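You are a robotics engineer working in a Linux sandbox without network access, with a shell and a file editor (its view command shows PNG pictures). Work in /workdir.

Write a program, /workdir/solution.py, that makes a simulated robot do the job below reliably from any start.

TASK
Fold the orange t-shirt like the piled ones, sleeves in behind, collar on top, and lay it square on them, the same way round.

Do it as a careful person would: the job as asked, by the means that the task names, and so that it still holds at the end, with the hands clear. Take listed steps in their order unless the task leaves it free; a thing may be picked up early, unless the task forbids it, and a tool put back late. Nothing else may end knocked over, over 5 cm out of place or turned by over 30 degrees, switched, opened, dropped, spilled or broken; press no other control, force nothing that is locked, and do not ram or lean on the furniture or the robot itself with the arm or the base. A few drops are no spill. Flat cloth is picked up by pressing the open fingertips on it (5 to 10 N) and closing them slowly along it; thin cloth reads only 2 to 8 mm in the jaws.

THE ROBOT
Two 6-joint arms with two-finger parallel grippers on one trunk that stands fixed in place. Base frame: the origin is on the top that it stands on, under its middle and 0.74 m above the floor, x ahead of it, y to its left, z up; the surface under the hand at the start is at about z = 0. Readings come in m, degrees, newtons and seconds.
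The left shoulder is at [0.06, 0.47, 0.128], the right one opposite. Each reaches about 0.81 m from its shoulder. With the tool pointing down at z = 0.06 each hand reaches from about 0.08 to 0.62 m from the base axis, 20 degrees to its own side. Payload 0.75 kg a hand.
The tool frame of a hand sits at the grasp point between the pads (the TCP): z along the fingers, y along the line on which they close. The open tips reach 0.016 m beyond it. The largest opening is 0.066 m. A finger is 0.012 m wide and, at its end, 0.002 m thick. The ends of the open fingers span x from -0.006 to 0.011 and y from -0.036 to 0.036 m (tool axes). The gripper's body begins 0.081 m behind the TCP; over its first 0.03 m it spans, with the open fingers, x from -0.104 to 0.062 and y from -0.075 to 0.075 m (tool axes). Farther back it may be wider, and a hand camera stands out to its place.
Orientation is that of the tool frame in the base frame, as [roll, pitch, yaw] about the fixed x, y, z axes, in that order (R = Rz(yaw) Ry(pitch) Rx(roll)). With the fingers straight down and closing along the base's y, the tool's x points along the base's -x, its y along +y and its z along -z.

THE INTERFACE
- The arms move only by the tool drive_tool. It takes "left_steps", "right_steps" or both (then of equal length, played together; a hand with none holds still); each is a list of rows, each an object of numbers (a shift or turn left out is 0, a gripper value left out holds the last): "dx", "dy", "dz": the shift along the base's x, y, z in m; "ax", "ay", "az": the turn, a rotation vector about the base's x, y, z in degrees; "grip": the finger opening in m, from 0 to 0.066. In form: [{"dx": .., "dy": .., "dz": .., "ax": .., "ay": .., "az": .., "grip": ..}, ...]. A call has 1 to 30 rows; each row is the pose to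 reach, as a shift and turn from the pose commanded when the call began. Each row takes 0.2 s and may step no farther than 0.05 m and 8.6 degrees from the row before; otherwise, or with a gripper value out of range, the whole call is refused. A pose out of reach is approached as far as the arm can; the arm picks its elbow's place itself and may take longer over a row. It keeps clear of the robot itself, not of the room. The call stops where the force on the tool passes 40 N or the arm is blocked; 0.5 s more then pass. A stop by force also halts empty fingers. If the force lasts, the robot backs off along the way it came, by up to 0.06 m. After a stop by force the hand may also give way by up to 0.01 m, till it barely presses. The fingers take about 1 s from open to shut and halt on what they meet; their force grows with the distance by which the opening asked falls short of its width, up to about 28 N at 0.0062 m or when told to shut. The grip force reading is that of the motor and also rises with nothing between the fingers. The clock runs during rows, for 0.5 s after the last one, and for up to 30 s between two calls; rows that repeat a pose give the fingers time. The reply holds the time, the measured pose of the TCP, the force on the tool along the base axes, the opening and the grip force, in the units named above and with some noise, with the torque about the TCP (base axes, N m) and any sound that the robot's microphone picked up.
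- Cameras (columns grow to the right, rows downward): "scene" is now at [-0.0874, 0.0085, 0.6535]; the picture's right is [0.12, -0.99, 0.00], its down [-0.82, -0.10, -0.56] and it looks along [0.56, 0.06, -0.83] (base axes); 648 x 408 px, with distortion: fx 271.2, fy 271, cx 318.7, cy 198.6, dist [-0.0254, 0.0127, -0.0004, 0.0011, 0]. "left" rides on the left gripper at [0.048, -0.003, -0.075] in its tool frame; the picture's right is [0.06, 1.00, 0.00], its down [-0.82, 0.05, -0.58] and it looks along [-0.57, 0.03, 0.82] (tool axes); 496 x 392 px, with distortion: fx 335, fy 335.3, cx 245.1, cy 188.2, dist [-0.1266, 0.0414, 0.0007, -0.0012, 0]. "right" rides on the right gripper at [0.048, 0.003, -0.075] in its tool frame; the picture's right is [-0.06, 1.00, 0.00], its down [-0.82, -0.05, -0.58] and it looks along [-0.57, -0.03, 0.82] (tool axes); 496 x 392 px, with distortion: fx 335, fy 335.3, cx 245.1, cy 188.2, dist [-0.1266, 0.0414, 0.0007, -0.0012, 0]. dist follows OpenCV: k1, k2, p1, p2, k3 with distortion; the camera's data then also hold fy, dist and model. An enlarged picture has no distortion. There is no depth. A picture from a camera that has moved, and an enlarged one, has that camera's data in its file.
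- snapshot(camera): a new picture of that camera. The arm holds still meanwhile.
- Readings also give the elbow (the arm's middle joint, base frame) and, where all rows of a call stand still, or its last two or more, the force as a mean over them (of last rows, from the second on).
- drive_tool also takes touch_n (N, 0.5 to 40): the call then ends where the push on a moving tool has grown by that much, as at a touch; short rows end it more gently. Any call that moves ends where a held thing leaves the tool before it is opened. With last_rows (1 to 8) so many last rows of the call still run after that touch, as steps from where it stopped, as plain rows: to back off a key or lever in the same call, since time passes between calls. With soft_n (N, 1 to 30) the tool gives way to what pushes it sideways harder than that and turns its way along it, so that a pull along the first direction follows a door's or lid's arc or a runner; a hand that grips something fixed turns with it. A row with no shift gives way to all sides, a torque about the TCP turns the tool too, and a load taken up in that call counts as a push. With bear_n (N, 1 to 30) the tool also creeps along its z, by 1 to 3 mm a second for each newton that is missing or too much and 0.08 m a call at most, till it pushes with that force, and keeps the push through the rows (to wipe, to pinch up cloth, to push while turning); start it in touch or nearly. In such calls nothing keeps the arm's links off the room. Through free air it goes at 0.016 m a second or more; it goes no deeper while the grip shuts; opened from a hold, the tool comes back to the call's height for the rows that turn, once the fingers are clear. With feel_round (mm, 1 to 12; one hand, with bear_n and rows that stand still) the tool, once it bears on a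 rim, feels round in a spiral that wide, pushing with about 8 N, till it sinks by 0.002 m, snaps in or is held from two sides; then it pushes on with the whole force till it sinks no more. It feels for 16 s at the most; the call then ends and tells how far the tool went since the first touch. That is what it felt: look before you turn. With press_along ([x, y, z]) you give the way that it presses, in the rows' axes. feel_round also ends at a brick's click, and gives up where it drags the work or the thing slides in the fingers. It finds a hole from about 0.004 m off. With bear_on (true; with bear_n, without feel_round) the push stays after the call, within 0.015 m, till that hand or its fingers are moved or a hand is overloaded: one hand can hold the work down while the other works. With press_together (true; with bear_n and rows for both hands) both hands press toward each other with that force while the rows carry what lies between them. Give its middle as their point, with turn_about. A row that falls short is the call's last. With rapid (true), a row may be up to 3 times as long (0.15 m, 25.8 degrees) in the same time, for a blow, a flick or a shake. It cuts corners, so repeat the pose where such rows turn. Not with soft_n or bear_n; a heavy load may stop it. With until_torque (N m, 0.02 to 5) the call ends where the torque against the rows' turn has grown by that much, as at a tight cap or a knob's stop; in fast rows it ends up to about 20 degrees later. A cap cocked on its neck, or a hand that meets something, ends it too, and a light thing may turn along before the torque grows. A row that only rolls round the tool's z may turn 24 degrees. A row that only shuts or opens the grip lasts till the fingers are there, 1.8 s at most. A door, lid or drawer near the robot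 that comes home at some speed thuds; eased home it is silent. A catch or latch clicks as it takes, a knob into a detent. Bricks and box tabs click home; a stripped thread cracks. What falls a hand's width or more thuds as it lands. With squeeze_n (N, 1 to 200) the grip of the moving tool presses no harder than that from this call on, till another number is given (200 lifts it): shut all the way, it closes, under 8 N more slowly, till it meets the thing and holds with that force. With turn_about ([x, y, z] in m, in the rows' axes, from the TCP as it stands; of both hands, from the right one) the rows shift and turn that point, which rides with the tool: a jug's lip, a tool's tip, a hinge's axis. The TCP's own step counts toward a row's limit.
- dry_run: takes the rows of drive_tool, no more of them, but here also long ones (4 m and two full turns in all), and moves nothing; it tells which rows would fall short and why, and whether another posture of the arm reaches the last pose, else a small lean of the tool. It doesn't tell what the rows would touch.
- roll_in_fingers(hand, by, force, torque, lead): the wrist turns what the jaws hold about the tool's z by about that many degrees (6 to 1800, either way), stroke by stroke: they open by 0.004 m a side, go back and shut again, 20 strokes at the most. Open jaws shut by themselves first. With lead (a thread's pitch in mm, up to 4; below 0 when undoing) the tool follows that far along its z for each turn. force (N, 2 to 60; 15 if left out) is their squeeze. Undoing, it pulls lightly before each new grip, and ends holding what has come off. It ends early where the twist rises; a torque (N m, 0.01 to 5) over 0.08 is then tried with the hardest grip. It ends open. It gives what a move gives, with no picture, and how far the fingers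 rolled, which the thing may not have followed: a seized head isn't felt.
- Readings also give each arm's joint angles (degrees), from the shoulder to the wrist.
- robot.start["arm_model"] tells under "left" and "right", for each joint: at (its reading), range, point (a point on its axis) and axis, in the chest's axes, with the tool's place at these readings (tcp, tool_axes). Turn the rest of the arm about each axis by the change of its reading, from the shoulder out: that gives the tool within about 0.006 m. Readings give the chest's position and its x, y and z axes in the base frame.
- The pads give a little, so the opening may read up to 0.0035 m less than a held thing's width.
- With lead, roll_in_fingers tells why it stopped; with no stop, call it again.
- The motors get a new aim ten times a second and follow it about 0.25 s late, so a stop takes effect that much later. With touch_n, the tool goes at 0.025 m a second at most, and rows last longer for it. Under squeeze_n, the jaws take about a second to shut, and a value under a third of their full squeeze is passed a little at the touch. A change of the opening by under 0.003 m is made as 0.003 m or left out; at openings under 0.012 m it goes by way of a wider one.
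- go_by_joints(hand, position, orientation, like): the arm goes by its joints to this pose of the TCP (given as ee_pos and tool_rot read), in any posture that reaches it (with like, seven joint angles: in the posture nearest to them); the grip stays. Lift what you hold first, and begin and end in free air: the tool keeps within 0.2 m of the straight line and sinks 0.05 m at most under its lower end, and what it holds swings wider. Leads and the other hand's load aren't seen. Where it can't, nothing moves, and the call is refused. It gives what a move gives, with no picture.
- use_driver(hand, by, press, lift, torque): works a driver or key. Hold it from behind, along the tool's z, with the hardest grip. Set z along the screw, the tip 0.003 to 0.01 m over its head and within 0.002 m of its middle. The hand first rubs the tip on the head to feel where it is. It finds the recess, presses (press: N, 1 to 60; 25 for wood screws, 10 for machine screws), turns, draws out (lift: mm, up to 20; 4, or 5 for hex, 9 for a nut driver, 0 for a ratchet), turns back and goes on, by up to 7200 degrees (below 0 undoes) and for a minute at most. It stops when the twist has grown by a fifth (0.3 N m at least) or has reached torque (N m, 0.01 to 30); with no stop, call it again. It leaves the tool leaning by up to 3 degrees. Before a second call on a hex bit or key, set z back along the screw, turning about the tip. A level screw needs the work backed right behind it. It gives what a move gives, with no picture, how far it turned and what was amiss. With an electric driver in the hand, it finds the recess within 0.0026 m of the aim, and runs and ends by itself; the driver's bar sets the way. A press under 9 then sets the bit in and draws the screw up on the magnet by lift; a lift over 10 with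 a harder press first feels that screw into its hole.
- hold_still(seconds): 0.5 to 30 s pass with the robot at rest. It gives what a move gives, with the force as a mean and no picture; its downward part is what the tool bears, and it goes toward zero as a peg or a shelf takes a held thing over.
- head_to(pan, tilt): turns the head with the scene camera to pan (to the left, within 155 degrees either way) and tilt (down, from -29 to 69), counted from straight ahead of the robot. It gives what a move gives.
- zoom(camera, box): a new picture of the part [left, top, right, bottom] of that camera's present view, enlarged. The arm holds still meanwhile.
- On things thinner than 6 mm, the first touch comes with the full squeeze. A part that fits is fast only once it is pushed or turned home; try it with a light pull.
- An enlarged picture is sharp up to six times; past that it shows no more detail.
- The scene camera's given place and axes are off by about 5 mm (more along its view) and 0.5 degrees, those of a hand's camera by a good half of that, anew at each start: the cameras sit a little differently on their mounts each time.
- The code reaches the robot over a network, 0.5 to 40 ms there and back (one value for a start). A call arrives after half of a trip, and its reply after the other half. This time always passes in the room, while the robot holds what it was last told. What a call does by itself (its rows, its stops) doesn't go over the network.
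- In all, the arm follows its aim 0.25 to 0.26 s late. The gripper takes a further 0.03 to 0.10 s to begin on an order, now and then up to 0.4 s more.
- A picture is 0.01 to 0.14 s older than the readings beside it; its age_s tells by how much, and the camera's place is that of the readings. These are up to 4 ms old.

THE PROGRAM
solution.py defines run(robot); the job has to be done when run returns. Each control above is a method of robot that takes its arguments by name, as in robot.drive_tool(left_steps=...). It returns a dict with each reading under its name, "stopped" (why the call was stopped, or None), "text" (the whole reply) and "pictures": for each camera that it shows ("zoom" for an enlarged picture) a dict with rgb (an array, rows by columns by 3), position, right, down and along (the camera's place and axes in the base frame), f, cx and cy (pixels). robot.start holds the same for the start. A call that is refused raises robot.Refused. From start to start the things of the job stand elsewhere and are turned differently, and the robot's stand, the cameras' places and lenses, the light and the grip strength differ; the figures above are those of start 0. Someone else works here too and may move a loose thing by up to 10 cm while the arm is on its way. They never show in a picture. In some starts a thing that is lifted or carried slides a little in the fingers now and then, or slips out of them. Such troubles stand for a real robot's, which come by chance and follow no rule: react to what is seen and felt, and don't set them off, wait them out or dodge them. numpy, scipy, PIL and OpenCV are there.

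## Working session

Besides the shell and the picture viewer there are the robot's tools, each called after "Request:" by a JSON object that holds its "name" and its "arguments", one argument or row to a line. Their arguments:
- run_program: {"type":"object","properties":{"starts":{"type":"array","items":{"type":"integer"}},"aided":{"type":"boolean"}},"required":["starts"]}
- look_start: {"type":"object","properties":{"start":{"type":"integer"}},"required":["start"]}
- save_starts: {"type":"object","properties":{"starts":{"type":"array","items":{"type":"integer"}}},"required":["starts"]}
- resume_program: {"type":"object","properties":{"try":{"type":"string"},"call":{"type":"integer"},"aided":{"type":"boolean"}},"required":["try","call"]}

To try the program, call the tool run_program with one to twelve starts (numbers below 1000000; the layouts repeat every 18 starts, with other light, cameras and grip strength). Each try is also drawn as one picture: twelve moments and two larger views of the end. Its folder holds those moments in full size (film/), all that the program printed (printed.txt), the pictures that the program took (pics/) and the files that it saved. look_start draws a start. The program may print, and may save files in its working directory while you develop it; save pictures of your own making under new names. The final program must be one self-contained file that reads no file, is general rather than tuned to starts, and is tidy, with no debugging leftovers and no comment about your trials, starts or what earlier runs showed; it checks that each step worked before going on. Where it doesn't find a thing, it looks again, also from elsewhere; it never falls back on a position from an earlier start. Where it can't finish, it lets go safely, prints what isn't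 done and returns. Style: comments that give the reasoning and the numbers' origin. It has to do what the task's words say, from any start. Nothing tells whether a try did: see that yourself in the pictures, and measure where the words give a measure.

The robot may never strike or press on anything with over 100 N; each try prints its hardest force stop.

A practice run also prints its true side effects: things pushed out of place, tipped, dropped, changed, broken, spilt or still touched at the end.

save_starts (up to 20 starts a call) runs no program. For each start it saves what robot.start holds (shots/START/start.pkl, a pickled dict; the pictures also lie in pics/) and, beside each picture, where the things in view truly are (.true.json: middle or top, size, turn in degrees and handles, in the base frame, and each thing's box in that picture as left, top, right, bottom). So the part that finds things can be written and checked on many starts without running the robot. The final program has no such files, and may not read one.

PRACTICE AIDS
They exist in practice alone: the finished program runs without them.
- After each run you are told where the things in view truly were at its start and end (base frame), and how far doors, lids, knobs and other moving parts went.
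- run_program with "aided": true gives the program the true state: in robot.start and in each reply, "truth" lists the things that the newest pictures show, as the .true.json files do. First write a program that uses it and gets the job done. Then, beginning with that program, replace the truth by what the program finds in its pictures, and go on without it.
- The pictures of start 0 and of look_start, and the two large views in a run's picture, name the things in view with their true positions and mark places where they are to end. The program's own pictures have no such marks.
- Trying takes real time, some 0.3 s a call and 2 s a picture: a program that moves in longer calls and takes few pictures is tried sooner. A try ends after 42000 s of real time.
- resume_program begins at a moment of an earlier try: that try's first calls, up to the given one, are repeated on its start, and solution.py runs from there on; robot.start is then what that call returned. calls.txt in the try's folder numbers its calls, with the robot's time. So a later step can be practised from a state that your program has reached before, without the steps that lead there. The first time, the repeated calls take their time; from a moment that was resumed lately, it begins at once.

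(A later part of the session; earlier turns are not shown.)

```bash
cd /workdir; sed -n 780,1130p dev/sol.py
```

```text
            self.slide(loose, goal, {'left': (0.037, 0.38), 'right': (0.035, 0.019)})
        # The hem will lie at y = -0.33, and the gripper that holds it reaches 0.05 farther.
        if self.pile.world(PILED)[:, 1].max() > -0.365:
            self.move_pile(around(Frame((self.pile.origin[0], -0.56), self.pile.angle), 0.045, 20))

    def take_side(self):
        """Take the loose shirt by its right side: the left hand at the cuff's upper corner, the right one at the hem's corner."""
        arms = self.arms
        loose = self.loose_shirt()
        # The sleeve's upper edge leaves the shoulder at -59 degrees and is 0.19 long. The sleeve's lower part is doubled under it,
        # so only a shallow bite near the cuff, where the sleeve is 0.04 wide, is sure to miss that part.
        sleeve = Frame(loose.origin, loose.angle - 59)
        self.grasp({'left': Grip(sleeve.world((0.175, 0)), -sleeve.y, pointing(sleeve.angle), sleeve.x, 0.015, 0.023, 1.0, 0.02, True)})
        # Lifting the sleeve bares the hem's corner.
        lying = arms.shifted(['left'], 0.01 * UP)
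        self.carry([arms.shifted(['left'], [0, 0.02, 0.06]), {'left': arms.pose('left', at(loose.world((0, 0.125)), 0.23), pointing(-70))}])
        try:
            self.grasp({'right': Grip(loose.world((0.045, -0.094)), unit(loose.angle - 96), pointing(loose.angle - 6), unit(loose.angle - 6))}, False)
        except Again:
            self.park(['right'])
            arms.follow([lying])
            raise

    def shorten_sleeve(self):
        """Held at the cuff, the shoulder would hang in a pleat. So the sleeve is spread on bare table and taken again at half length."""
        arms, top, above = self.arms, P['pre'], P['above']

        def tips(x, z, yaw, slack=0.0):
            """With the hem's corner held higher than the cuff, the sleeve's upper edge hangs straight down."""
            return {'left': arms.pose('left', np.array([x, 0.22 * (1 - slack), z]), pointing(yaw), (1, 5)),
                    'right': arms.pose('right', np.array([max(x, 0.21), -0.285 * (1 - slack), z + above - 0.8 * slack]), pointing(-90), (1, 5))}
        self.carry([arms.shifted(HANDS, 0.05 * UP), tips(0.335, 0.32, -90, 0.17), tips(0.43, top - 0.05, -90), tips(0.54, top, -90)])
        self.picture()
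        self.carry([tips(0.49, 0.33, -100), tips(0.24, 0.07, -150), tips(0.18, 0.02, -165)])
        # The upper edge now runs away from the robot, 9 degrees to the left.
        line = Frame(arms.tip('left'), 9)
        arms.still(['left'], [{'grip': 0.035}])
        arms.follow([arms.shifted(['left'], 0.07 * UP)])
        arms.follow([{'left': arms.pose('left', at(line.world((0.12, 0)), 0.16), pointing(-171))}], grip=0.066)
        self.picture()
        plan = self.close_up('left', line.world((0.08, 0)))
        found = [(t, plan.edge(line.world((t, 0)), line.y, 0.06, 0.11)) for t in np.arange(0.04, 0.121, 0.01)]
        found = np.array([f for f in found if f[1] is not None])
        note('  sleeve', np.round(found.T, 3).tolist())
        if len(found) < 4:
            raise Failed('the sleeve does not lie spread')
        slope, offset = fit_line(*found.T)
        edge = Frame(line.world((0, offset)), line.angle + np.degrees(np.arctan(slope)))
        self.grasp({'left': Grip(edge.world((0.168 - P['s'], 0)), edge.y, pointing(edge.angle + 180))}, False)

    @staticmethod
    def shoulder(plan):
        """While the near flap is held: how far its fold lies from the collar's tip, and the depth of a kink in it; None if unseen."""
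        head = [(x, plan.edge(np.array([x, 0.33]), unit(90), 0.09, 0.09)) for x in np.arange(0.1, 0.28, 0.003)]
        head = np.array([(x, 0.33 + beyond) for x, beyond in head if beyond is not None])
        if len(head) < 15:
            return None
        tip = head[np.argmax(ndimage.uniform_filter1d(head[:, 1], 3))]
        fold = [(below, plan.edge(tip - (0.07, below), unit(180), 0.06, 0.09)) for below in np.arange(0.05, 0.201, 0.01)]
        fold = np.array([(below, 0.07 + beyond) for below, beyond in fold if beyond is not None])
        note('  shoulder', tip, np.round(fold.T, 3).tolist())
        if len(fold) < 10:
            return None
        return float(np.median(fold[:6, 1])), float(np.max(np.interp(fold[:, 0], *fold[[0, -1]].T) - fold[:, 1]))

    def first_side(self):
        """Hang the shirt by its right side, lay it out on its front and fold the held side in over its back."""
        arms, s, back = self.arms, P['s'], P['back']
        self.take_side()
        self.shorten_sleeve()

        def tips(left, right, yaw=-90, lean=0.0):
            """Hands at those (x, z); the left one's fingertips lead toward the robot by lean."""
            wish = {'left': leaned(pointing(yaw), lean, 180), 'right': pointing(-90)}
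            return {h: arms.pose(h, np.array([x, y[h], z]), wish[h], (1, 5)) for h, (x, z) in zip(HANDS, (left, right))}
        # A shoulder that swings behind the hanging shirt lands twisted. Then it is hung again, tauter and with the hem's corner higher.
        for again in range(3):
            taut, up = P['taut'] + 0.005 * again, 0.857 * s - 0.022 - P['droop'] - 0.02 * again
            y = {'left': 0.306 - 0.55 * s + taut, 'right': -0.29}
            top = min(0.63, P['top'] - up)
            self.carry([arms.shifted(HANDS, 0.05 * UP), tips((0.31, 0.2), (0.29, 0.22), -90 if again else -125), tips((0.39, 0.38 + up), (0.39, 0.38)),
                        tips((0.485, top - 0.03 + up), (0.485, top - 0.03)), tips((0.578, top + up), (0.578, top))])
            self.robot.head_to(pan=0, tilt=25)
            self.picture()
            self.robot.head_to(pan=0, tilt=50)
            # Down and back at 45 degrees lays the hanging cloth out; then the flap goes up and over.
            self.carry([tips((0.535, 0.5 + up), (0.543, 0.5)), tips((0.19, 0.23 + up / 2), (0.221, 0.203)), tips((back + 0.02, 0.17), (0.145, 0.135))])
            self.carry([tips((back, 0.13), (0.133, 0.088)), tips((back + 0.08, 0.1), (0.179, 0.054), lean=P['lean'] / 2),
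                        tips((back + 0.14, 0.03), (0.193, 0.024), lean=P['lean'])])
            plan = Plan(self.picture(), 0.008)
            width = self.widths(plan, Frame((0.13, 0), 0), 0.0, P['first'], np.arange(0.0, -0.29, -0.02))
            shoulder = self.shoulder(plan)
            note('  KINK' if not shoulder or shoulder[1] >= 0.011 else '  kink', shoulder)
            if shoulder and shoulder[1] < 0.011:
                break
        # The flap is stopped short, as it can be drawn farther but not pushed back. A fold moves by half of what the hand does.
        # The body is 0.497 wide and is to end 0.276 wide, so one fold leaves 0.386, and 0.06 beside the collar's tip.
        more = [0.07 if shoulder is None else float(np.clip(2 * (shoulder[0] - P['beside']), 0, 0.12)),
                0.02 if width is None else float(np.clip(2 * (np.polyval(width, y['right']) - P['first']), 0, 0.06))]
        note('  more', more, width)
        self.carry([tips((back + 0.14 + more[0], 0.018), (0.193 + more[1], 0.018), lean=P['lean'])], 0.12)
        self.release(HANDS)

    def smooth(self):
        """Draw out a ridge across the shirt, which shows as missing length."""
        arms = self.arms
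        shape = self.shape(90, straight=0.33)
        for rounds in range(3):
            missing, frame, (x, y) = SHIRT_LENGTH - shape.length, shape.frame, shape.collar
            if missing < 0.014 + 0.004 * rounds or missing > 0.13:
                break
            if shape.length > P['pinch'] + 0.03 * rounds:
                self.slide(frame, frame, {'left': (x + 0.04, y - 0.05), 'right': (x + 0.02, shape.foot + 0.05)}, 0.006, missing + 0.02)
            else:
                # A pleat this deep would lie under the pressing finger, so the shirt is drawn by its edges: beside the collar and at the hem.
                way = {'left': frame.y, 'right': -frame.y}
                self.grasp({'left': Grip(frame.world((x + 0.1, y - 0.02)), frame.y, pointing(frame.angle), deep=0.022),
                            'right': Grip(frame.world((x + 0.06, shape.foot)), -frame.y, pointing(frame.angle), deep=0.022)})
                pulled = {h: arms.tip(h) + at((missing / 2 + 0.008) * way[h], 0) for h in HANDS}
                self.carry([{h: arms.pose(h, pulled[h] + 0.025 * UP, pointing(frame.angle)) for h in HANDS}], 0.1)
                self.release(HANDS)
            shape = self.shape(90, straight=0.33)
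        if shape.length < 0.64 or shape.area < 0.235:
            raise Failed('the shirt does not lie flat')

    def second_side(self):
        """Fold the far side in, held by the sleeve's upper edge and the hem's corner."""
        arms, top, hem = self.arms, 'left', 'right'
        shape = self.shape(90, straight=0.33)
        if shape.width(shape.foot + 0.05) < 0.34:
            raise Failed('the far side does not lie spread')
        frame = shape.frame
        x, _, head = shape.profile(0)
        station = min(shape.collar[0] + P['far_u'], x[-1] - 0.022)
        near = np.abs(x - station + 0.01) < 0.025
        edge = np.polyfit(x[near], head[near], 1)
        out = frame.angle + np.clip(90 + np.degrees(np.arctan(edge[0])), 45, 65)
        yaws = {top: out - 90, hem: frame.angle + 90}
        self.grasp({top: Grip(frame.world((station, np.polyval(edge, station))), unit(out), pointing(yaws[top])),
                    hem: Grip(shape.edge_point(1, shape.corner(1) + 0.018), shape.outward(1), pointing(yaws[hem]), -frame.y)})
        # The width aimed at is the pile's; at the shoulder it gives way by half to keeping the collar in the middle.
        y = shape.collar[1] - 0.04
        aim = {top: (shape.collar[0] - shape.side(-1, y)) / 2 + 0.75 * P['strip'], hem: P['strip']}
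        ends = frame.world([(shape.side(-1, y) + aim[top], y), (shape.side(-1, shape.foot) + aim[hem], shape.foot)])
        line = Frame(ends[0], azimuth(ends[0] - ends[1]) - 90)
        held = {h: line.local(arms.tip(h)) for h in HANDS}
        # Folding mirrors the sleeve's slanting edge in the fold line, and its hand turns along.
        turn = {top: 2 * wrap(line.angle - out) * P['far_turn'], hem: 0.0}
        pull = {top: P['top_pull'], hem: 0.87}
        note('  flap', held, turn, aim)
        more = dict.fromkeys(HANDS, 0.0)

        def tips(across, up, part, low=0.018, higher=0.0):
            """Hands at those shares of their flap's width from the fold line and above the table, part of the way through their turn."""
            poses = {}
            for h in HANDS:
                rise = higher * (h == top)
                place = line.world((across * held[h][0] * (pull[h] if across < 0 else 1) - more[h] - 0.8 * rise, held[h][1]))
                wish = leaned(pointing(yaws[h] + part * turn[h]), P['far_lean'] * max(0.0, 2 * part - 1) * (h == top), line.angle)
                poses[h] = arms.pose(h, at(place, low + up * held[h][0] + rise), wish, (1, 1))
            return poses
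        hoist = [tips(0, 0.8, 0.5, higher=P['far_high']), tips(0, 0.8, 0.5)] if P['far_high'] else []
        self.carry([tips(0.95, 0.15, 0.05), tips(0.55, 0.55, 0.25), tips(0, 0.8, 0.5), *hoist, tips(-0.35, 0.45, 0.75), tips(-0.6, 0.15, 1)])
        # The flap is stopped short, as it can be drawn farther but not pushed back. The fold's loop spreads 0.004 when let go.
        width = self.widths(Plan(self.picture(), 0.008), line, -0.27, 0.0, np.arange(-0.06, -0.62, -0.03))
        for h, y in ((top, -0.06), (hem, -0.6)):
            excess = 0.15 * held[h][0] if width is None else np.polyval(width, y) + 0.004 - aim[h]
            more[h] = float(np.clip(2 * excess, 0, 0.6 * held[h][0]))
        note('  more', more, width)
        # The hands come down only at the end, or they would push the back along.
        self.carry([tips(-0.6, 0.12, 1), tips(-0.6, 0, 1, 0.022)], 0.12)
        self.release(HANDS)

    def line_up(self):
        """Slide the strip to the left, until both hands reach its hem."""
        goal = Frame((0.305, -0.035), -4)
        for distance, angle in ((0.02, 4), (0.045, 8), (0.06, 10)):
            shape = self.shape(90)
            if shape.width(0) > 0.33:
                raise Failed('the sides are not folded in')
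            now = Frame(shape.frame.world(((shape.side(1, shape.foot) + shape.side(-1, shape.foot)) / 2, shape.foot)), shape.frame.angle)
            if now.near(goal, distance, angle):
                return
            self.slide(now, goal, {'left': (0, shape.length - 0.12), 'right': (0, 0.05)}, 0.012, float(np.clip(SHIRT_LENGTH - shape.length, 0.005, 0.03)))

    @staticmethod
    def collar_line(plan, frame, guess, stations, reach):
        """The x in frame of the collar's tips, from the shirt's upper edge at those stations; None if too little of it shows."""
        found = [plan.edge(frame.world((guess - np.interp(abs(u), *HEAD.T), u)), frame.x, reach, reach) for u in stations]
        found = [f for f in found if f is not None]
        note('  collar line', round(guess, 3), np.round(found, 3))
        return guess + np.median(found) if len(found) >= 3 else None

    def halve(self):
        """Fold the hem up to just below the shoulders."""
        arms = self.arms
        shape = self.shape(86)
        if shape.length < 0.58:
            raise Failed('the shirt does not lie at full length')
        along, wish, grips = shape.frame.y, pointing(shape.frame.angle), {}
        for h, sign in zip(HANDS, (-1, 1)):
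            y = shape.corner(sign)
            grips[h] = Grip(shape.frame.world((shape.side(sign, y + 0.04) - sign * 0.022, y)), -along, wish, shape.outward(sign), 0.022, P['hem_deep'], 9)
        self.grasp(grips)
        frame = Frame((arms.tip('left') + arms.tip('right')) / 2, azimuth(along))
        side = {h: frame.local(arms.tip(h))[1] for h in HANDS}
        tips = lambda x, z, stiff=(1, 3): {h: arms.pose(h, at(frame.world((x, side[h])), z), wish, stiff) for h in HANDS}
        # Lifting the hem up and to the right tows the collar back into the right hand's reach.
        apex, back = P['apex'], -0.22 - frame.origin[1]
        self.carry([tips(-0.01, 0.05), tips(0.6 * back, 0.5 * apex), tips(back, apex)])
        guess = back + 0.389
        picture = self.picture()
        collar = self.collar_line(Plan(picture, 0.006), frame, guess, np.arange(-0.12, 0.121, 0.015), 0.1) or guess
        # The towed end strays sideways, so the frame is turned about the hands to point at it. Its folded sides are 0.03 thick.
        plan = Plan(picture, 0.015)
        sides = [[plan.edge(frame.world((collar - below, sign * 0.135)), sign * frame.y, 0.07, 0.07) for below in np.arange(0.055, 0.12, 0.01)]
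                 for sign in (1, -1)]
        strays = [(left - right) / 2 for left, right in zip(*sides) if None not in (left, right)]
        turned = frame.angle + np.degrees(np.median(strays or [0.0]) / (collar - 0.06 - back))
        note('  strays', np.round(strays, 3), round(turned - frame.angle, 1))
        frame = Frame(frame.world((back, 0)) - back * unit(turned), turned)
        goal = collar - P['short']
        self.carry([tips(goal - 0.33, 0.33), tips(goal - 0.16, 0.19, (1, 2)), tips(goal - 0.035, 0.06, (1, 1))])
        seen = [self.collar_line(self.close_up(h, frame.world((collar, side[h]))), frame, collar, side[h] + np.sign(side[h]) * np.arange(-0.06, 0.011, 0.01), 0.04)
                for h in HANDS]
        goal = np.mean([c for c in seen if c is not None] or [collar]) - P['short']
        self.carry([tips(goal, 0.024, (1, 1))], 0.1)
        self.release(HANDS, at(P['hem_sweep'] * along, 0.01))

    def packet(self, collar_about):
        shape = self.shape(collar_about, 0.012)
        if not 0.3 < shape.length < 0.42:
            raise Failed('the shirt is not folded to the size of the pile')
        return shape

    def aside(self):
        """Slide the packet to the left, to leave the middle to the pile."""
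        goal = Frame((0.315, 0.262), 13)
        for distance, angle in ((0.02, 4), (0.04, 9), (0.05, 12)):
            frame = self.packet(95).frame
            if frame.near(goal, distance, angle):
                return
            self.slide(frame, goal, {'left': (0.06, 0.095), 'right': (-0.06, -0.12)}, 0.018)

    def fetch(self):
        self.move_pile(in_reach_of_both, 1.5)

    def place(self):
        """Lift the packet by its folded end and lay it over onto the pile, collar first, which turns its front up."""
        arms = self.arms
        self.find_pile()
        pile = self.top_shirt
        shape = self.packet(103)
        frame, deep = shape.frame, P['deep']
        sign = {'left': 1, 'right': -1}
        # The far side shows its upper edge, 0.03 high, which makes the packet's middle seem 0.008 too far.
        middle = (shape.side(1, shape.foot + 0.04) + shape.side(-1, shape.foot + 0.04)) / 2 - 0.008
        grips = {}
        for h in HANDS:
            # The grippers' long sides face each other, so the hands lean apart. Turned a little, both do so nearer to their shoulders.
            yaw = frame.angle + 90 + sign[h] * 90 + P['askew']
            grips[h] = Grip(frame.world((middle + sign[h] * P['span'] / 2, shape.corner(sign[h]))), -frame.y,
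                            leaned(pointing(yaw), 14 if h == 'left' else 24, yaw), deep=deep, tilt=P['fold_tilt'])
        self.grasp(grips)
        start = Frame((arms.tip('left') + arms.tip('right')) / 2, frame.angle)
        span = np.linalg.norm(arms.tip('left') - arms.tip('right'))
        lean = {h: np.degrees(np.arcsin(-sign[h] * arms.rot(h).apply(UP)[:2] @ frame.x)) for h in HANDS}
        note('  lean', lean, span)
        hang = shape.length - deep

        def tips(where, y, z, tilt=0.0, part=1.0):
            """Where the reach is short the hands swing about the fold, which bends the cloth but does not wring it."""
            poses = {}
            for h in HANDS:
                inward = where.angle + 90 + sign[h] * 90
                wish = leaned(leaned(pointing(inward), lean[h] + part * P['flare'], inward), tilt, where.angle - 90)
                position, rot = arms.pose(h, at(where.world((sign[h] * (span + part * P['stretch']) / 2, y)), z), wish)
                poses[h] = position, rot * Rotation.from_euler('z', -P['askew'], degrees=True)
            return poses
        high = hang + PILE_TOP + 0.035
        self.carry([tips(start, 0.01, 0.06, 0, 0), tips(start, 0.035, 0.17, 0, 0.3), tips(start, 0.05, 0.28, 0, 0.6), tips(start, 0.05, high)])
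        # The arm hides too much of the pile now for a fine measure, but not for seeing that it has been moved.
        before = self.pile
        if not self.find_pile().near(before, 0.02, 6):
            note('  PILE MOVED')
            pile = self.top_shirt
        end = Frame(pile.world((PILE_FOOT + deep - P['over'], 0)), pile.angle + 90)
        # The collar is set down a little too far out, so that the last of the laying draws the shirt taut.
        first, last = Frame(start.world((0, 0.05)), start.angle), Frame(end.world((0, -hang - P['beyond'])), end.angle)
        self.carry([tips(first.toward(last, f), 0, high) for f in (0.25, 0.5, 0.75, 1)], 0.15)
        self.picture()
        over = lambda x, z: tips(end, -x, PILE_TOP + z, P['end_tilt'])
        self.pile_top = 0.06
        self.carry([over(hang + P['beyond'] - 0.01, hang + 0.005), over(0.83 * hang, 0.9 * hang), over(0.52 * hang, 0.63 * hang),
                    over(0.2 * hang, 0.31 * hang), over(0.035, 0.06)], 0.12)
        # From here the hands' own cameras see the pile's foot, free of the errors of the arms' readings.
        foot = {}
        for h in HANDS:
            plan = self.close_up(h, pile.world((PILE_FOOT, sign[h] * 0.11)), 0.03)
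            found = [plan.edge(pile.world((PILE_FOOT, sign[h] * v)), -pile.x, 0.03, 0.035) for v in np.arange(0.07, 0.125, 0.01)]
            foot[h] = [f for f in found if f is not None]
        note('  foot', {h: np.round(f, 3) for h, f in foot.items()})
        beyond = np.mean([np.median(f) for f in foot.values() if f] or [0.0])
        self.carry([over(-beyond, 0.018)], 0.1)
        self.top_shirt = pile
        self.picture()
        for h in HANDS:
            self.picture(h)
        self.release(HANDS, at(-P['sweep'] * pile.x, 0.006))

    def restore(self):
        """Push the pile back to where it stood: well within the 0.05 and 30 degrees allowed."""
        if self.home:
            self.move_pile(around(self.home, 0.026, 14), 1.6)

    def let_go(self):
        """Set down whatever is held and take the hands away."""
        arms = self.arms
        holding = [h for h in HANDS if 0.0008 < arms.width(h) < 0.011]
        if holding:
            arms.follow([{h: arms.pose(h, at(arms.tip(h), min(arms.tip(h)[2], 0.1)), arms.rot(h), (1, 1)) for h in holding}], speed=0.15)
        self.release(HANDS)

    def attempt(self, step):
        for left in (2, 1, 0):
            try:
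                return step()
            except Again as why:
                note('AGAIN', step.__name__, why)
                if not left:
                    raise
                self.let_go()


def run(robot):
    job = Job(robot)
    job.park()
    try:
        for step in (job.make_room, job.first_side, job.smooth, job.second_side, job.line_up, job.halve, job.aside, job.fetch, job.place):
            job.attempt(step)
    except Failed as why:
        note(f'Not done: the shirt is not folded and on the pile; {why}.')
        job.let_go()
    if hasattr(robot, 'placed'):
        robot.placed(job)
    try:
        job.attempt(job.restore)
    except Failed as why:
        note(f'Not done: the pile is not back in its place; {why}.')
        job.let_go()
```

```bash
cd /workdir; cat dev/sol_common.py; cat dev/rig.py | head -150; cat dev/hangv.py; cat dev/fin.py; cat dev/sizes.py
```

```text
import numpy as np
def placed(spy,job,log):
    import sys; sol=sys.modules[type(job).__module__]
    spy.head_to(pan=-15,tilt=50); spy.snapshot(camera='scene'); f=job.top_shirt
    log('PLACED pile',f,spy.piles)
    for t in spy.now:
        if 'folded' not in t['name']:
            log('   top_z',t['top_z'],'neck',np.round(f.local(t['neck']),3).tolist(),'corners',np.round(f.local(t['corners']),3).tolist(),'own',np.round(f.local(t['own_corners']),3).tolist())
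    if job.pile_top>0.05:
        spy.zoom(camera='scene',box=[210,100,450,320])
        arms=job.arms
        arms.follow([{'right':arms.pose('right',sol.at(f.world((-0.02,-0.2)),0.3),sol.pointing(f.angle+90),(1,1))}],speed=0.24,grip=0.066); spy.snapshot(camera='right'); job.park(['right'])
        arms.follow([{'left':arms.pose('left',sol.at(f.world((0,0.27)),0.2),sol.pointing(f.angle-90),(1,1))}],speed=0.24,grip=0.066); spy.snapshot(camera='left'); job.park(['left'])
import sys,os,time,traceback,numpy as np
sys.path.insert(0,'/workdir/dev')
def log(*a):
    with open('log.txt','a') as f: print(*a,file=f)
def start_no(): return int(os.getcwd().split('start')[-1].split('_')[0])
class Spy:
    """logs every call"""
    def __init__(s,r): s._r=r; s.start=r.start; s.Refused=r.Refused; s.t0=time.time(); s.n=0; s.truth={}; s.piles=''
    def __getattr__(s,name):
        f=getattr(s._r,name)
        def g(**k):
            r=f(**k); s.n+=1
            for t in r.get('truth',[]): s.truth.setdefault(t['name'],t)
            if r.get('truth'): s.piles=[(t['centre'],t['yaw']+90) for t in r['truth'] if 'folded' in t['name']]
            who=[fr.name for fr in traceback.extract_stack()[-6:-1] if fr.name not in('drive','follow','still','run','<dictcomp>','<module>','picture')][-2:]
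            if name=='drive_tool':
                hs=[h for h in('left','right') if h+'_steps' in k]
                log(f"{s.n:3d} {'.'.join(who):22s} t={r['t']} ({time.time()-s.t0:.0f}s)",' | '.join(f"{h[0].upper()} {np.round(np.array(r[h+'_ee_pos'])*1000).astype(int)} Fz {r[h+'_wrist_force'][2]} w {r[h+'_width']*1000:.1f}/{r[h+'_gripper_force']:.0f}" for h in hs),r['stopped'] or '')
                extra=[l for l in r['text'].split('\n') if l and not l.startswith(('t:','left_','right_','chest','head','stopped')) and 'joints allow' not in l and 'stops so far' not in l]
                if extra: log('      >',' '.join(extra)[:260])
            elif name in('snapshot','zoom'): log(f"{s.n:3d}   [{k['camera'] if name=='snapshot' else 'zoom'}]")
            return r
        return g

class Spy2(Spy):
    """adds truth reports"""
    def snapshot(s,**k):
        r=Spy.__getattr__(s,'snapshot')(**k)
        if k['camera']=='scene':
            s.now=r.get('truth',[])
            p=sorted((t for t in s.now if 'folded' in t['name']),key=lambda t:-t['centre'][2])
            s.piles=[(t['centre'][:2],t['yaw']+90) for t in p]
        return r
    def report(s):
        for t in s.now:
            if 'folded' not in t['name']: log('   TRUE',{k:t.get(k) for k in('top_z','neck','corners','own_corners')})
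    def placed(s,job):
        import sol_common as c
        c.placed(s,job,log)
import sys,glob,re
sys.path.insert(0,'/workdir/dev')
from util import *
import sol
# hangv.py runno : the hanging packet over the pile, redrawn on the vertical plane through the hands (y = pile's y)
runs=sorted(glob.glob(f'/workdir/runs/{sys.argv[1]}_*'),key=lambda r:int(re.findall(r'start(\d+)',r)[0])); ims=[]
def cases():
  for r in runs:
    L=open(r+'/log.txt').read().split('\n'); fs=[f for f in sorted(glob.glob(r+'/pics/*_scene.png')) if not f.split('/')[-1].startswith('000')]
    k=-1; n=0
    m=[l for l in L if l.startswith('PLACED')]
    if not m: continue
    v=[float(x) for x in re.findall(r'-?\d+\.\d*',m[0])[:3]]; pile=sol.Frame(v[:2],v[2])
    for i,l in enumerate(L):
        if '[scene]' in l:
            k+=1
            if 'place.carry' in L[i-1]:
                n+=1
                if n==2:
                    p=[np.array(x.split(),float)/1000 for x in re.findall(r'[LR] \[([^\]]*)\]',L[i-1])]
                    yield r,load(fs[k]),pile,p,[l for l in L if 'top_z' in l and 'own [' in l][0]
if __name__=='__main__':
  for r,cam,pile,p,truth in cases():
    x=pile.local((p[0]+p[1])/2)[0]; res=0.0012
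    Z,Y=np.meshgrid(np.arange(0.42,-0.02,-res),np.arange(0.22,-0.22,-res),indexing='ij')
    W=pile.world(np.stack([np.full_like(Y,x),Y],-1))
    uv=np.nan_to_num(project(cam,np.dstack([W,Z])),nan=-10).astype(np.float32)
    im=cv2.remap(cam['rgb'],uv[...,0],uv[...,1],cv2.INTER_CUBIC)[:,:,::-1].copy()
    for y in(-0.138,0,0.138): c=int((0.22-y)/res); im[::4,c]=(255,0,0)
    for z in(0.1,0.2,0.3): im[int((0.42-z)/res),::4]=(255,0,0)
    cv2.putText(im,re.findall(r'start(\d+)',r)[0]+' neck y '+re.findall(r'neck \[[^,]*, ([^\]]*)',truth)[0],(5,20),0,0.6,(255,255,255),2); ims.append(im)
    print(r,np.round([pile.local(q) for q in p],3).tolist())
  while len(ims)%6: ims.append(np.zeros_like(ims[0]))
  cv2.imwrite('/workdir/view/t.png',np.vstack([np.hstack(ims[i:i+6]) for i in range(0,len(ims),6)]))
import sys,glob,re
sys.path.insert(0,'/workdir/dev')
from util import *
# fin.py runno starts|all : per start, hanging packet, right and left oblique views after placing
no=sys.argv[1]; runs=sorted(glob.glob(f'/workdir/runs/{no}_*'),key=lambda r:int(re.findall(r'start(\d+)',r)[0]))
if sys.argv[2]!='all': runs=[r for r in runs if re.findall(r'start(\d+)',r)[0] in sys.argv[2].split(',')]
rows=[]
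for r in runs:
    fs=sorted(glob.glob(r+'/pics/*.png')); z=[i for i,f in enumerate(fs) if 'zoom' in f]
    if not z: continue
    sel=fs[z[0]+1:z[0]+3]; ims=[cv2.imread(f) for f in sel]
    for im,f in zip(ims,sel): cv2.putText(im,re.findall(r'start(\d+)',r)[0]+':'+f.split('/')[-1][:9],(3,14),0,0.5,(255,0,0),2)
    rows.append(np.hstack(ims))
while len(rows)%2: rows.append(np.zeros_like(rows[0]))
cv2.imwrite('/workdir/view/g.png',np.vstack([np.hstack(rows[i:i+2]) for i in range(0,len(rows),2)]))
import sys,glob,re,numpy as np,ast
for no in sys.argv[1:]:
  for r in sorted(glob.glob(f'/workdir/runs/{no}_*'),key=lambda r:int(re.findall(r'start(\d+)',r)[0])):
    L=open(r+'/log.txt').read().split('\n'); n=re.findall(r'start(\d+)',r)[0]
    k=[i for i,l in enumerate(L) if l.startswith('PLACED')]
    sh=[i for i,l in enumerate(L) if l.startswith('Shape')]
    if not k or len(sh)<5: continue
    m=re.search(r'Frame\(\[\s*(\S+)\s+(\S+)\s*\], (\S+)\)',L[sh[-1]]); o=np.array([float(m[1]),float(m[2])]); a=np.radians(float(m[3]))
    t=ast.literal_eval(L[sh[-1]+1].split('TRUE')[1].strip()); R=np.array([[np.cos(a),np.sin(a)],[-np.sin(a),np.cos(a)]])
    c=(np.array(t['corners'])[:,:2]-o)@R.T; nk=R@(np.array(t['neck'][:2])-o)
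    up=c[c[:,1]>0,0]; dn=c[c[:,1]<0,0]
    p=L[k[0]+1]; pn=ast.literal_eval(re.search(r'neck (\[.*?\])',p)[1]); pc=np.array(ast.literal_eval(re.search(r'corners (\[\[.*?\]\])',p)[1]))
    u=pc[pc[:,0]>0,1]; d=pc[pc[:,0]<0,1]
    calls=[l for l in L if re.match(r'\s*\d+ \S*place',l) and '|' in l]
    sp=[]
    for l in calls:
        v=[np.array([int(x) for x in g.split()]) for g in re.findall(r'[LR] \[(.*?)\]',l)]; sp.append(int(np.linalg.norm(v[0]-v[1])))
    print(no,n,f'packet sh {nk[0]-up.min():.3f}/{up.max()-nk[0]:.3f} foot {np.ptp(dn):.3f} z {t["top_z"]} | placed sh {pn[1]-u.min():.3f}/{u.max()-pn[1]:.3f} [{u.min():.3f} {u.max():.3f}] foot {np.ptp(d):.3f} [{d.min():.3f} {d.max():.3f}] neck {pn}',sp)
```

```bash
cd /workdir; python dev/fin.py 019 all; python dev/sizes.py 019; for s in 0 6 16 7 2 12 5 9; do echo == $s; grep -E 'lean|foot|PLACED|aim |far ' runs/019_start$s/log.txt | tail -8; done
```

```text
019 0 packet sh 0.138/0.117 foot 0.270 z 0.041 | placed sh 0.209/0.122 [-0.202 0.129] foot 0.260 [-0.128 0.132] neck [0.153, 0.007] [220, 226, 242, 242, 239, 239, 242, 241]
019 2 packet sh 0.141/0.125 foot 0.269 z 0.044 | placed sh 0.160/0.131 [-0.127 0.164] foot 0.287 [-0.133 0.154] neck [0.16, 0.033] [231, 235, 233, 260, 255, 253, 267, 265]
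019 3 packet sh 0.128/0.134 foot 0.267 z 0.044 | placed sh 0.139/0.148 [-0.136 0.151] foot 0.269 [-0.144 0.125] neck [0.154, 0.003] [217, 224, 226, 246, 241, 242, 245, 249]
019 5 packet sh 0.136/0.137 foot 0.279 z 0.039 | placed sh 0.137/0.146 [-0.124 0.159] foot 0.286 [-0.142 0.144] neck [0.162, 0.013] [215, 222, 221, 245, 238, 239, 242, 244]
019 6 packet sh 0.145/0.136 foot 0.260 z 0.048 | placed sh 0.182/0.117 [-0.181 0.118] foot 0.249 [-0.116 0.133] neck [0.155, 0.001] [231, 244, 255, 253, 251, 251, 251, 251]
019 7 packet sh 0.136/0.123 foot 0.265 z 0.043 | placed sh 0.161/0.157 [-0.159 0.159] foot 0.269 [-0.139 0.130] neck [0.152, 0.002] [230, 240, 248, 256, 251, 249, 251, 252]
019 9 packet sh 0.132/0.137 foot 0.266 z 0.041 | placed sh 0.132/0.157 [-0.149 0.140] foot 0.258 [-0.158 0.100] neck [0.15, -0.017] [219, 226, 229, 246, 241, 248, 250, 250]
019 11 packet sh 0.146/0.135 foot 0.278 z 0.035 | placed sh 0.151/0.144 [-0.137 0.158] foot 0.282 [-0.142 0.140] neck [0.16, 0.014] [228, 240, 236, 256, 252, 254, 262, 258]
019 12 packet sh 0.157/0.125 foot 0.271 z 0.043 | placed sh 0.155/0.130 [-0.122 0.163] foot 0.270 [-0.126 0.144] neck [0.167, 0.033] [220, 226, 231, 245, 240, 244, 247, 248]
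019 13 packet sh 0.121/0.137 foot 0.278 z 0.045 | placed sh 0.148/0.149 [-0.146 0.151] foot 0.271 [-0.124 0.147] neck [0.168, 0.002] [219, 224, 231, 244, 237, 240, 243, 243]
019 15 packet sh 0.136/0.114 foot 0.268 z 0.052 | placed sh 0.148/0.142 [-0.131 0.159] foot 0.275 [-0.147 0.128] neck [0.161, 0.017] [235, 241, 252, 266, 258, 257, 259, 261]
019 16 packet sh 0.139/0.135 foot 0.280 z 0.046 | placed sh 0.146/0.134 [-0.151 0.129] foot 0.254 [-0.123 0.131] neck [0.154, -0.005] [218, 228, 241, 240, 241, 239, 239, 239]
== 0
  far left None 0.001
  far right None 0.03
165 grasp.aim              t=210.3 (5745s) L [471 131  56] Fz -0.3 w 65.7/0 | R [197  32  61] Fz 1.0 w 65.5/0 
  aim left near -0.001 tilt 0.6 along None
  aim right near -0.007 tilt 4.0 along None
  lean {'left': np.float64(7.877087495683342), 'right': np.float64(23.86170972464228)} 0.21204629539935482
  foot {'left': array([0.004, 0.003, 0.003, 0.003, 0.003]), 'right': array([ 0.008,  0.008,  0.008,  0.007,  0.006, -0.   ])}
PLACED pile Frame([ 0.375 -0.16 ], 9.3) []
== 6
  far left None 0.001
  far right None 0.016
209 grasp.aim              t=256.0 (6900s) L [474 130  58] Fz -1.2 w 65.7/0 | R [185  42  60] Fz 0.4 w 66.1/0 
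  aim left near -0.001 tilt 0.6 along None
  aim right near -0.003 tilt 1.7 along None
  lean {'left': np.float64(4.7815493632661985), 'right': np.float64(24.492013903374012)} 0.22325413578296224
  foot {'left': array([-0.   , -0.001, -0.001, -0.002, -0.003, -0.005]), 'right': array([-0.014, -0.015, -0.015, -0.015, -0.016, -0.017])}
PLACED pile Frame([ 0.395 -0.16 ], 9.0) []
== 16
  far left None -0.009
  far right None -0.004
179 grasp.aim              t=229.6 (6207s) L [464 129  58] Fz 0.6 w 65.5/0 | R [187  61  54] Fz 0.3 w 65.9/0 
  aim left near -0.002 tilt 1.1 along None
  aim right near -0.0 tilt 0.0 along None
  lean {'left': np.float64(3.9579447477264003), 'right': np.float64(24.16874608415326)} 0.21161716222251492
  foot {'left': array([0.002, 0.002, 0.002, 0.002, 0.002]), 'right': array([-0.   , -0.   , -0.   , -0.001, -0.001, -0.004])}
PLACED pile Frame([ 0.373 -0.164], 4.9) []
== 7
  far left None -0.004
  far right None 0.005
169 grasp.aim              t=219.7 (6138s) L [470 130  58] Fz 0.3 w 66.0/0 | R [179  56  56] Fz 1.0 w 65.8/0 
  aim left near 0.002 tilt -1.1 along None
  aim right near -0.003 tilt 1.7 along None
  lean {'left': np.float64(2.198718095452905), 'right': np.float64(24.462615801851758)} 0.22247410850022203
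  foot {'left': array([-0.004, -0.005, -0.006, -0.006, -0.007, -0.008]), 'right': array([-0.   , -0.   , -0.   , -0.001, -0.001, -0.003])}
PLACED pile Frame([ 0.388 -0.167], 8.0) []
== 2
  far left None 0.002
  far right None 0.006
177 grasp.aim              t=217.1 (5999s) L [476 124  59] Fz -0.2 w 65.8/0 | R [184  49  56] Fz 0.1 w 65.6/0 
  aim left near -0.002 tilt 1.1 along None
  aim right near -0.002 tilt 1.1 along None
  lean {'left': np.float64(1.6280702270698861), 'right': np.float64(23.868360593558737)} 0.22449707239990346
  foot {'left': array([-0.01 , -0.009, -0.01 , -0.01 , -0.012, -0.019]), 'right': array([-0.003, -0.005, -0.006, -0.006, -0.007, -0.008])}
PLACED pile Frame([ 0.409 -0.156], 13.0) []
== 12
  far left None -0.0
  far right None 0.002
180 grasp.aim              t=228.4 (6066s) L [471 128  61] Fz 1.1 w 65.9/0 | R [191  56  57] Fz -0.2 w 65.9/0 
  aim left near 0.004 tilt -2.3 along None
  aim right near -0.002 tilt 1.1 along None
  lean {'left': np.float64(7.613730748235074), 'right': np.float64(24.246480297506174)} 0.21165920638127309
  foot {'left': array([-0.023, -0.023, -0.024, -0.024]), 'right': array([-0.007, -0.009, -0.009, -0.011, -0.011])}
PLACED pile Frame([ 0.386 -0.158], 8.5) []
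== 5
  far left None -0.003
  far right None -0.0
188 grasp.aim              t=239.0 (5987s) L [472 126  58] Fz 0.1 w 65.9/0 | R [200  49  58] Fz 0.5 w 65.9/0 
  aim left near -0.001 tilt 0.6 along None
  aim right near -0.003 tilt 1.7 along None
  lean {'left': np.float64(1.8051579291152184), 'right': np.float64(23.98047385071136)} 0.20850984151665466
  foot {'left': array([-0.   , -0.   , -0.   , -0.001, -0.002, -0.003]), 'right': array([0.01 , 0.009, 0.008, 0.007, 0.006, 0.005])}
PLACED pile Frame([ 0.402 -0.158], 6.1) []
== 9
  far left None 0.018
  far right None -0.009
181 grasp.aim              t=229.6 (6138s) L [470 101  56] Fz -1.0 w 65.8/0 | R [194  52  55] Fz 0.1 w 66.0/0 
  aim left near -0.007 tilt 4.0 along None
  aim right near 0.002 tilt -1.1 along None
  lean {'left': np.float64(-1.2326019425685015), 'right': np.float64(24.04341231233955)} 0.21354458308913424
  foot {'left': array([0.018, 0.017, 0.016, 0.013, 0.003]), 'right': array([0.005, 0.005, 0.005, 0.005, 0.005, 0.005])}
PLACED pile Frame([ 0.366 -0.155], 5.9) []
```

View /workdir/view/g.png

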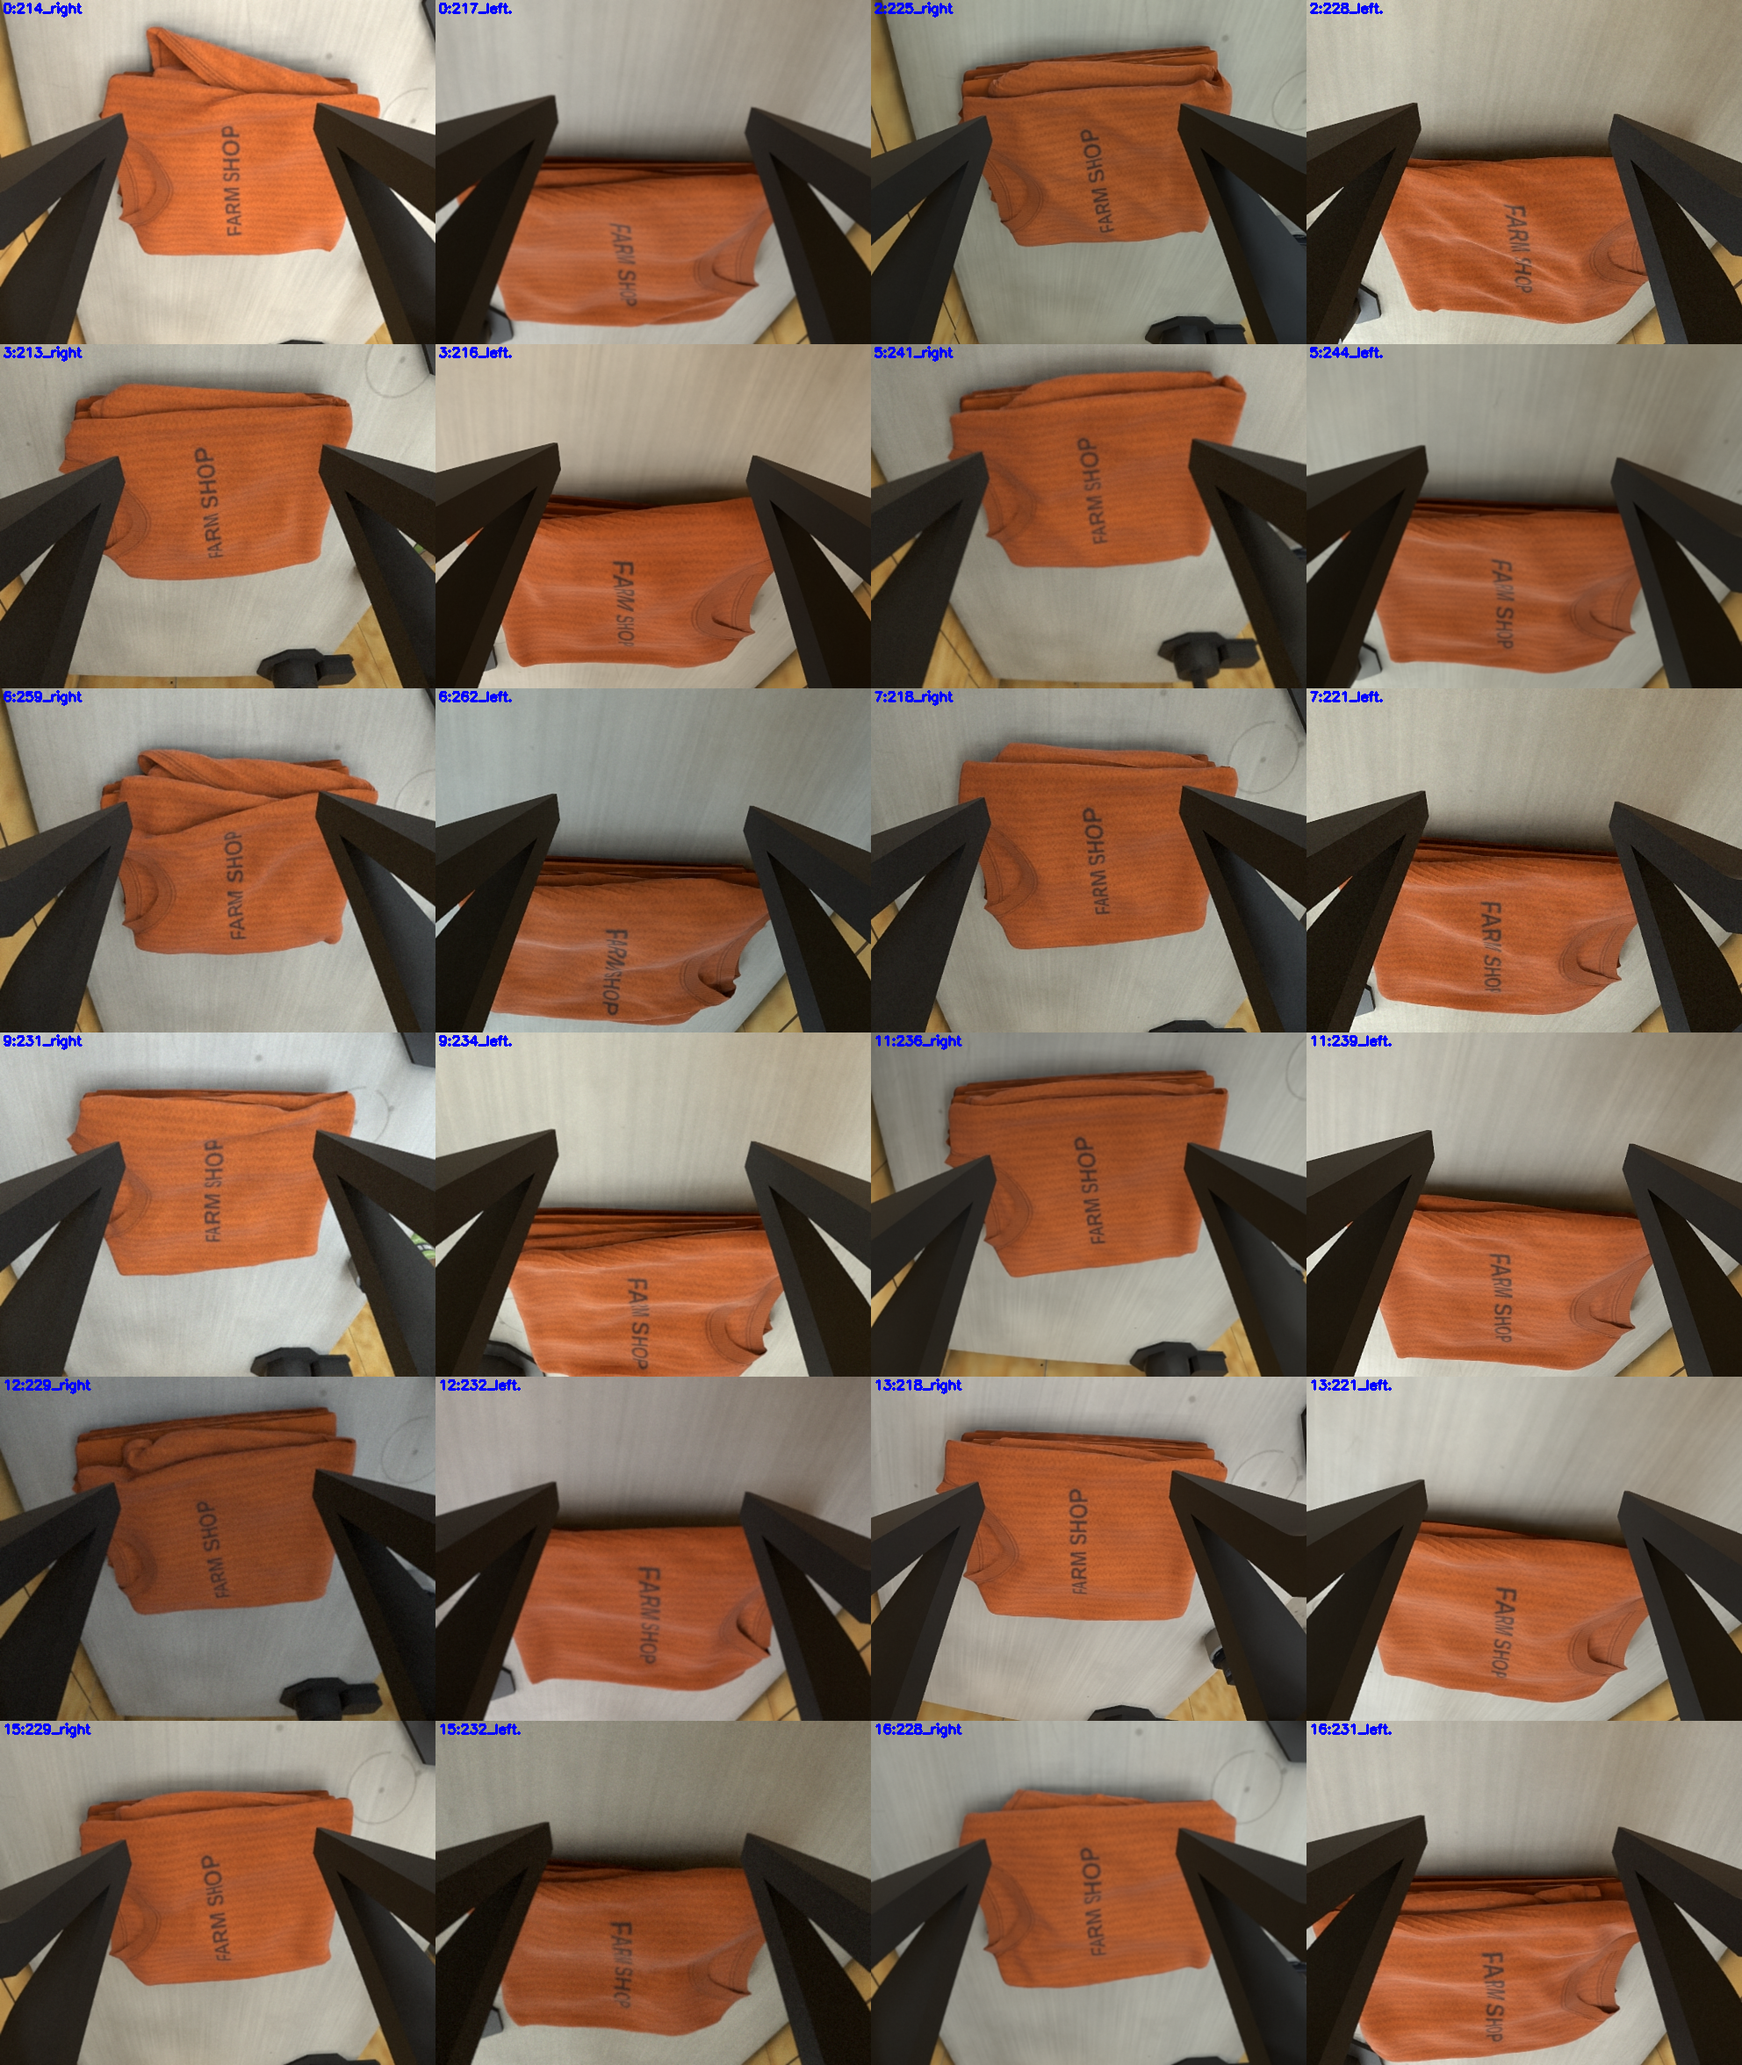

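```bash
cd /workdir; python dev/hangv.py 019
```

```text
/workdir/runs/019_start0 [[0.153, 0.119], [0.155, -0.122]]
/workdir/runs/019_start2 [[0.151, 0.12], [0.153, -0.112]]
/workdir/runs/019_start3 [[0.158, 0.113], [0.157, -0.111]]
/workdir/runs/019_start5 [[0.156, 0.11], [0.159, -0.11]]
/workdir/runs/019_start6 [[0.146, 0.124], [0.152, -0.13]]
/workdir/runs/019_start7 [[0.155, 0.125], [0.159, -0.122]]
/workdir/runs/019_start9 [[0.147, 0.112], [0.155, -0.116]]
/workdir/runs/019_start11 [[0.147, 0.12], [0.15, -0.116]]
/workdir/runs/019_start12 [[0.153, 0.117], [0.152, -0.113]]
/workdir/runs/019_start13 [[0.152, 0.117], [0.151, -0.114]]
/workdir/runs/019_start15 [[0.147, 0.122], [0.153, -0.129]]
/workdir/runs/019_start16 [[0.157, 0.118], [0.163, -0.121]]
```

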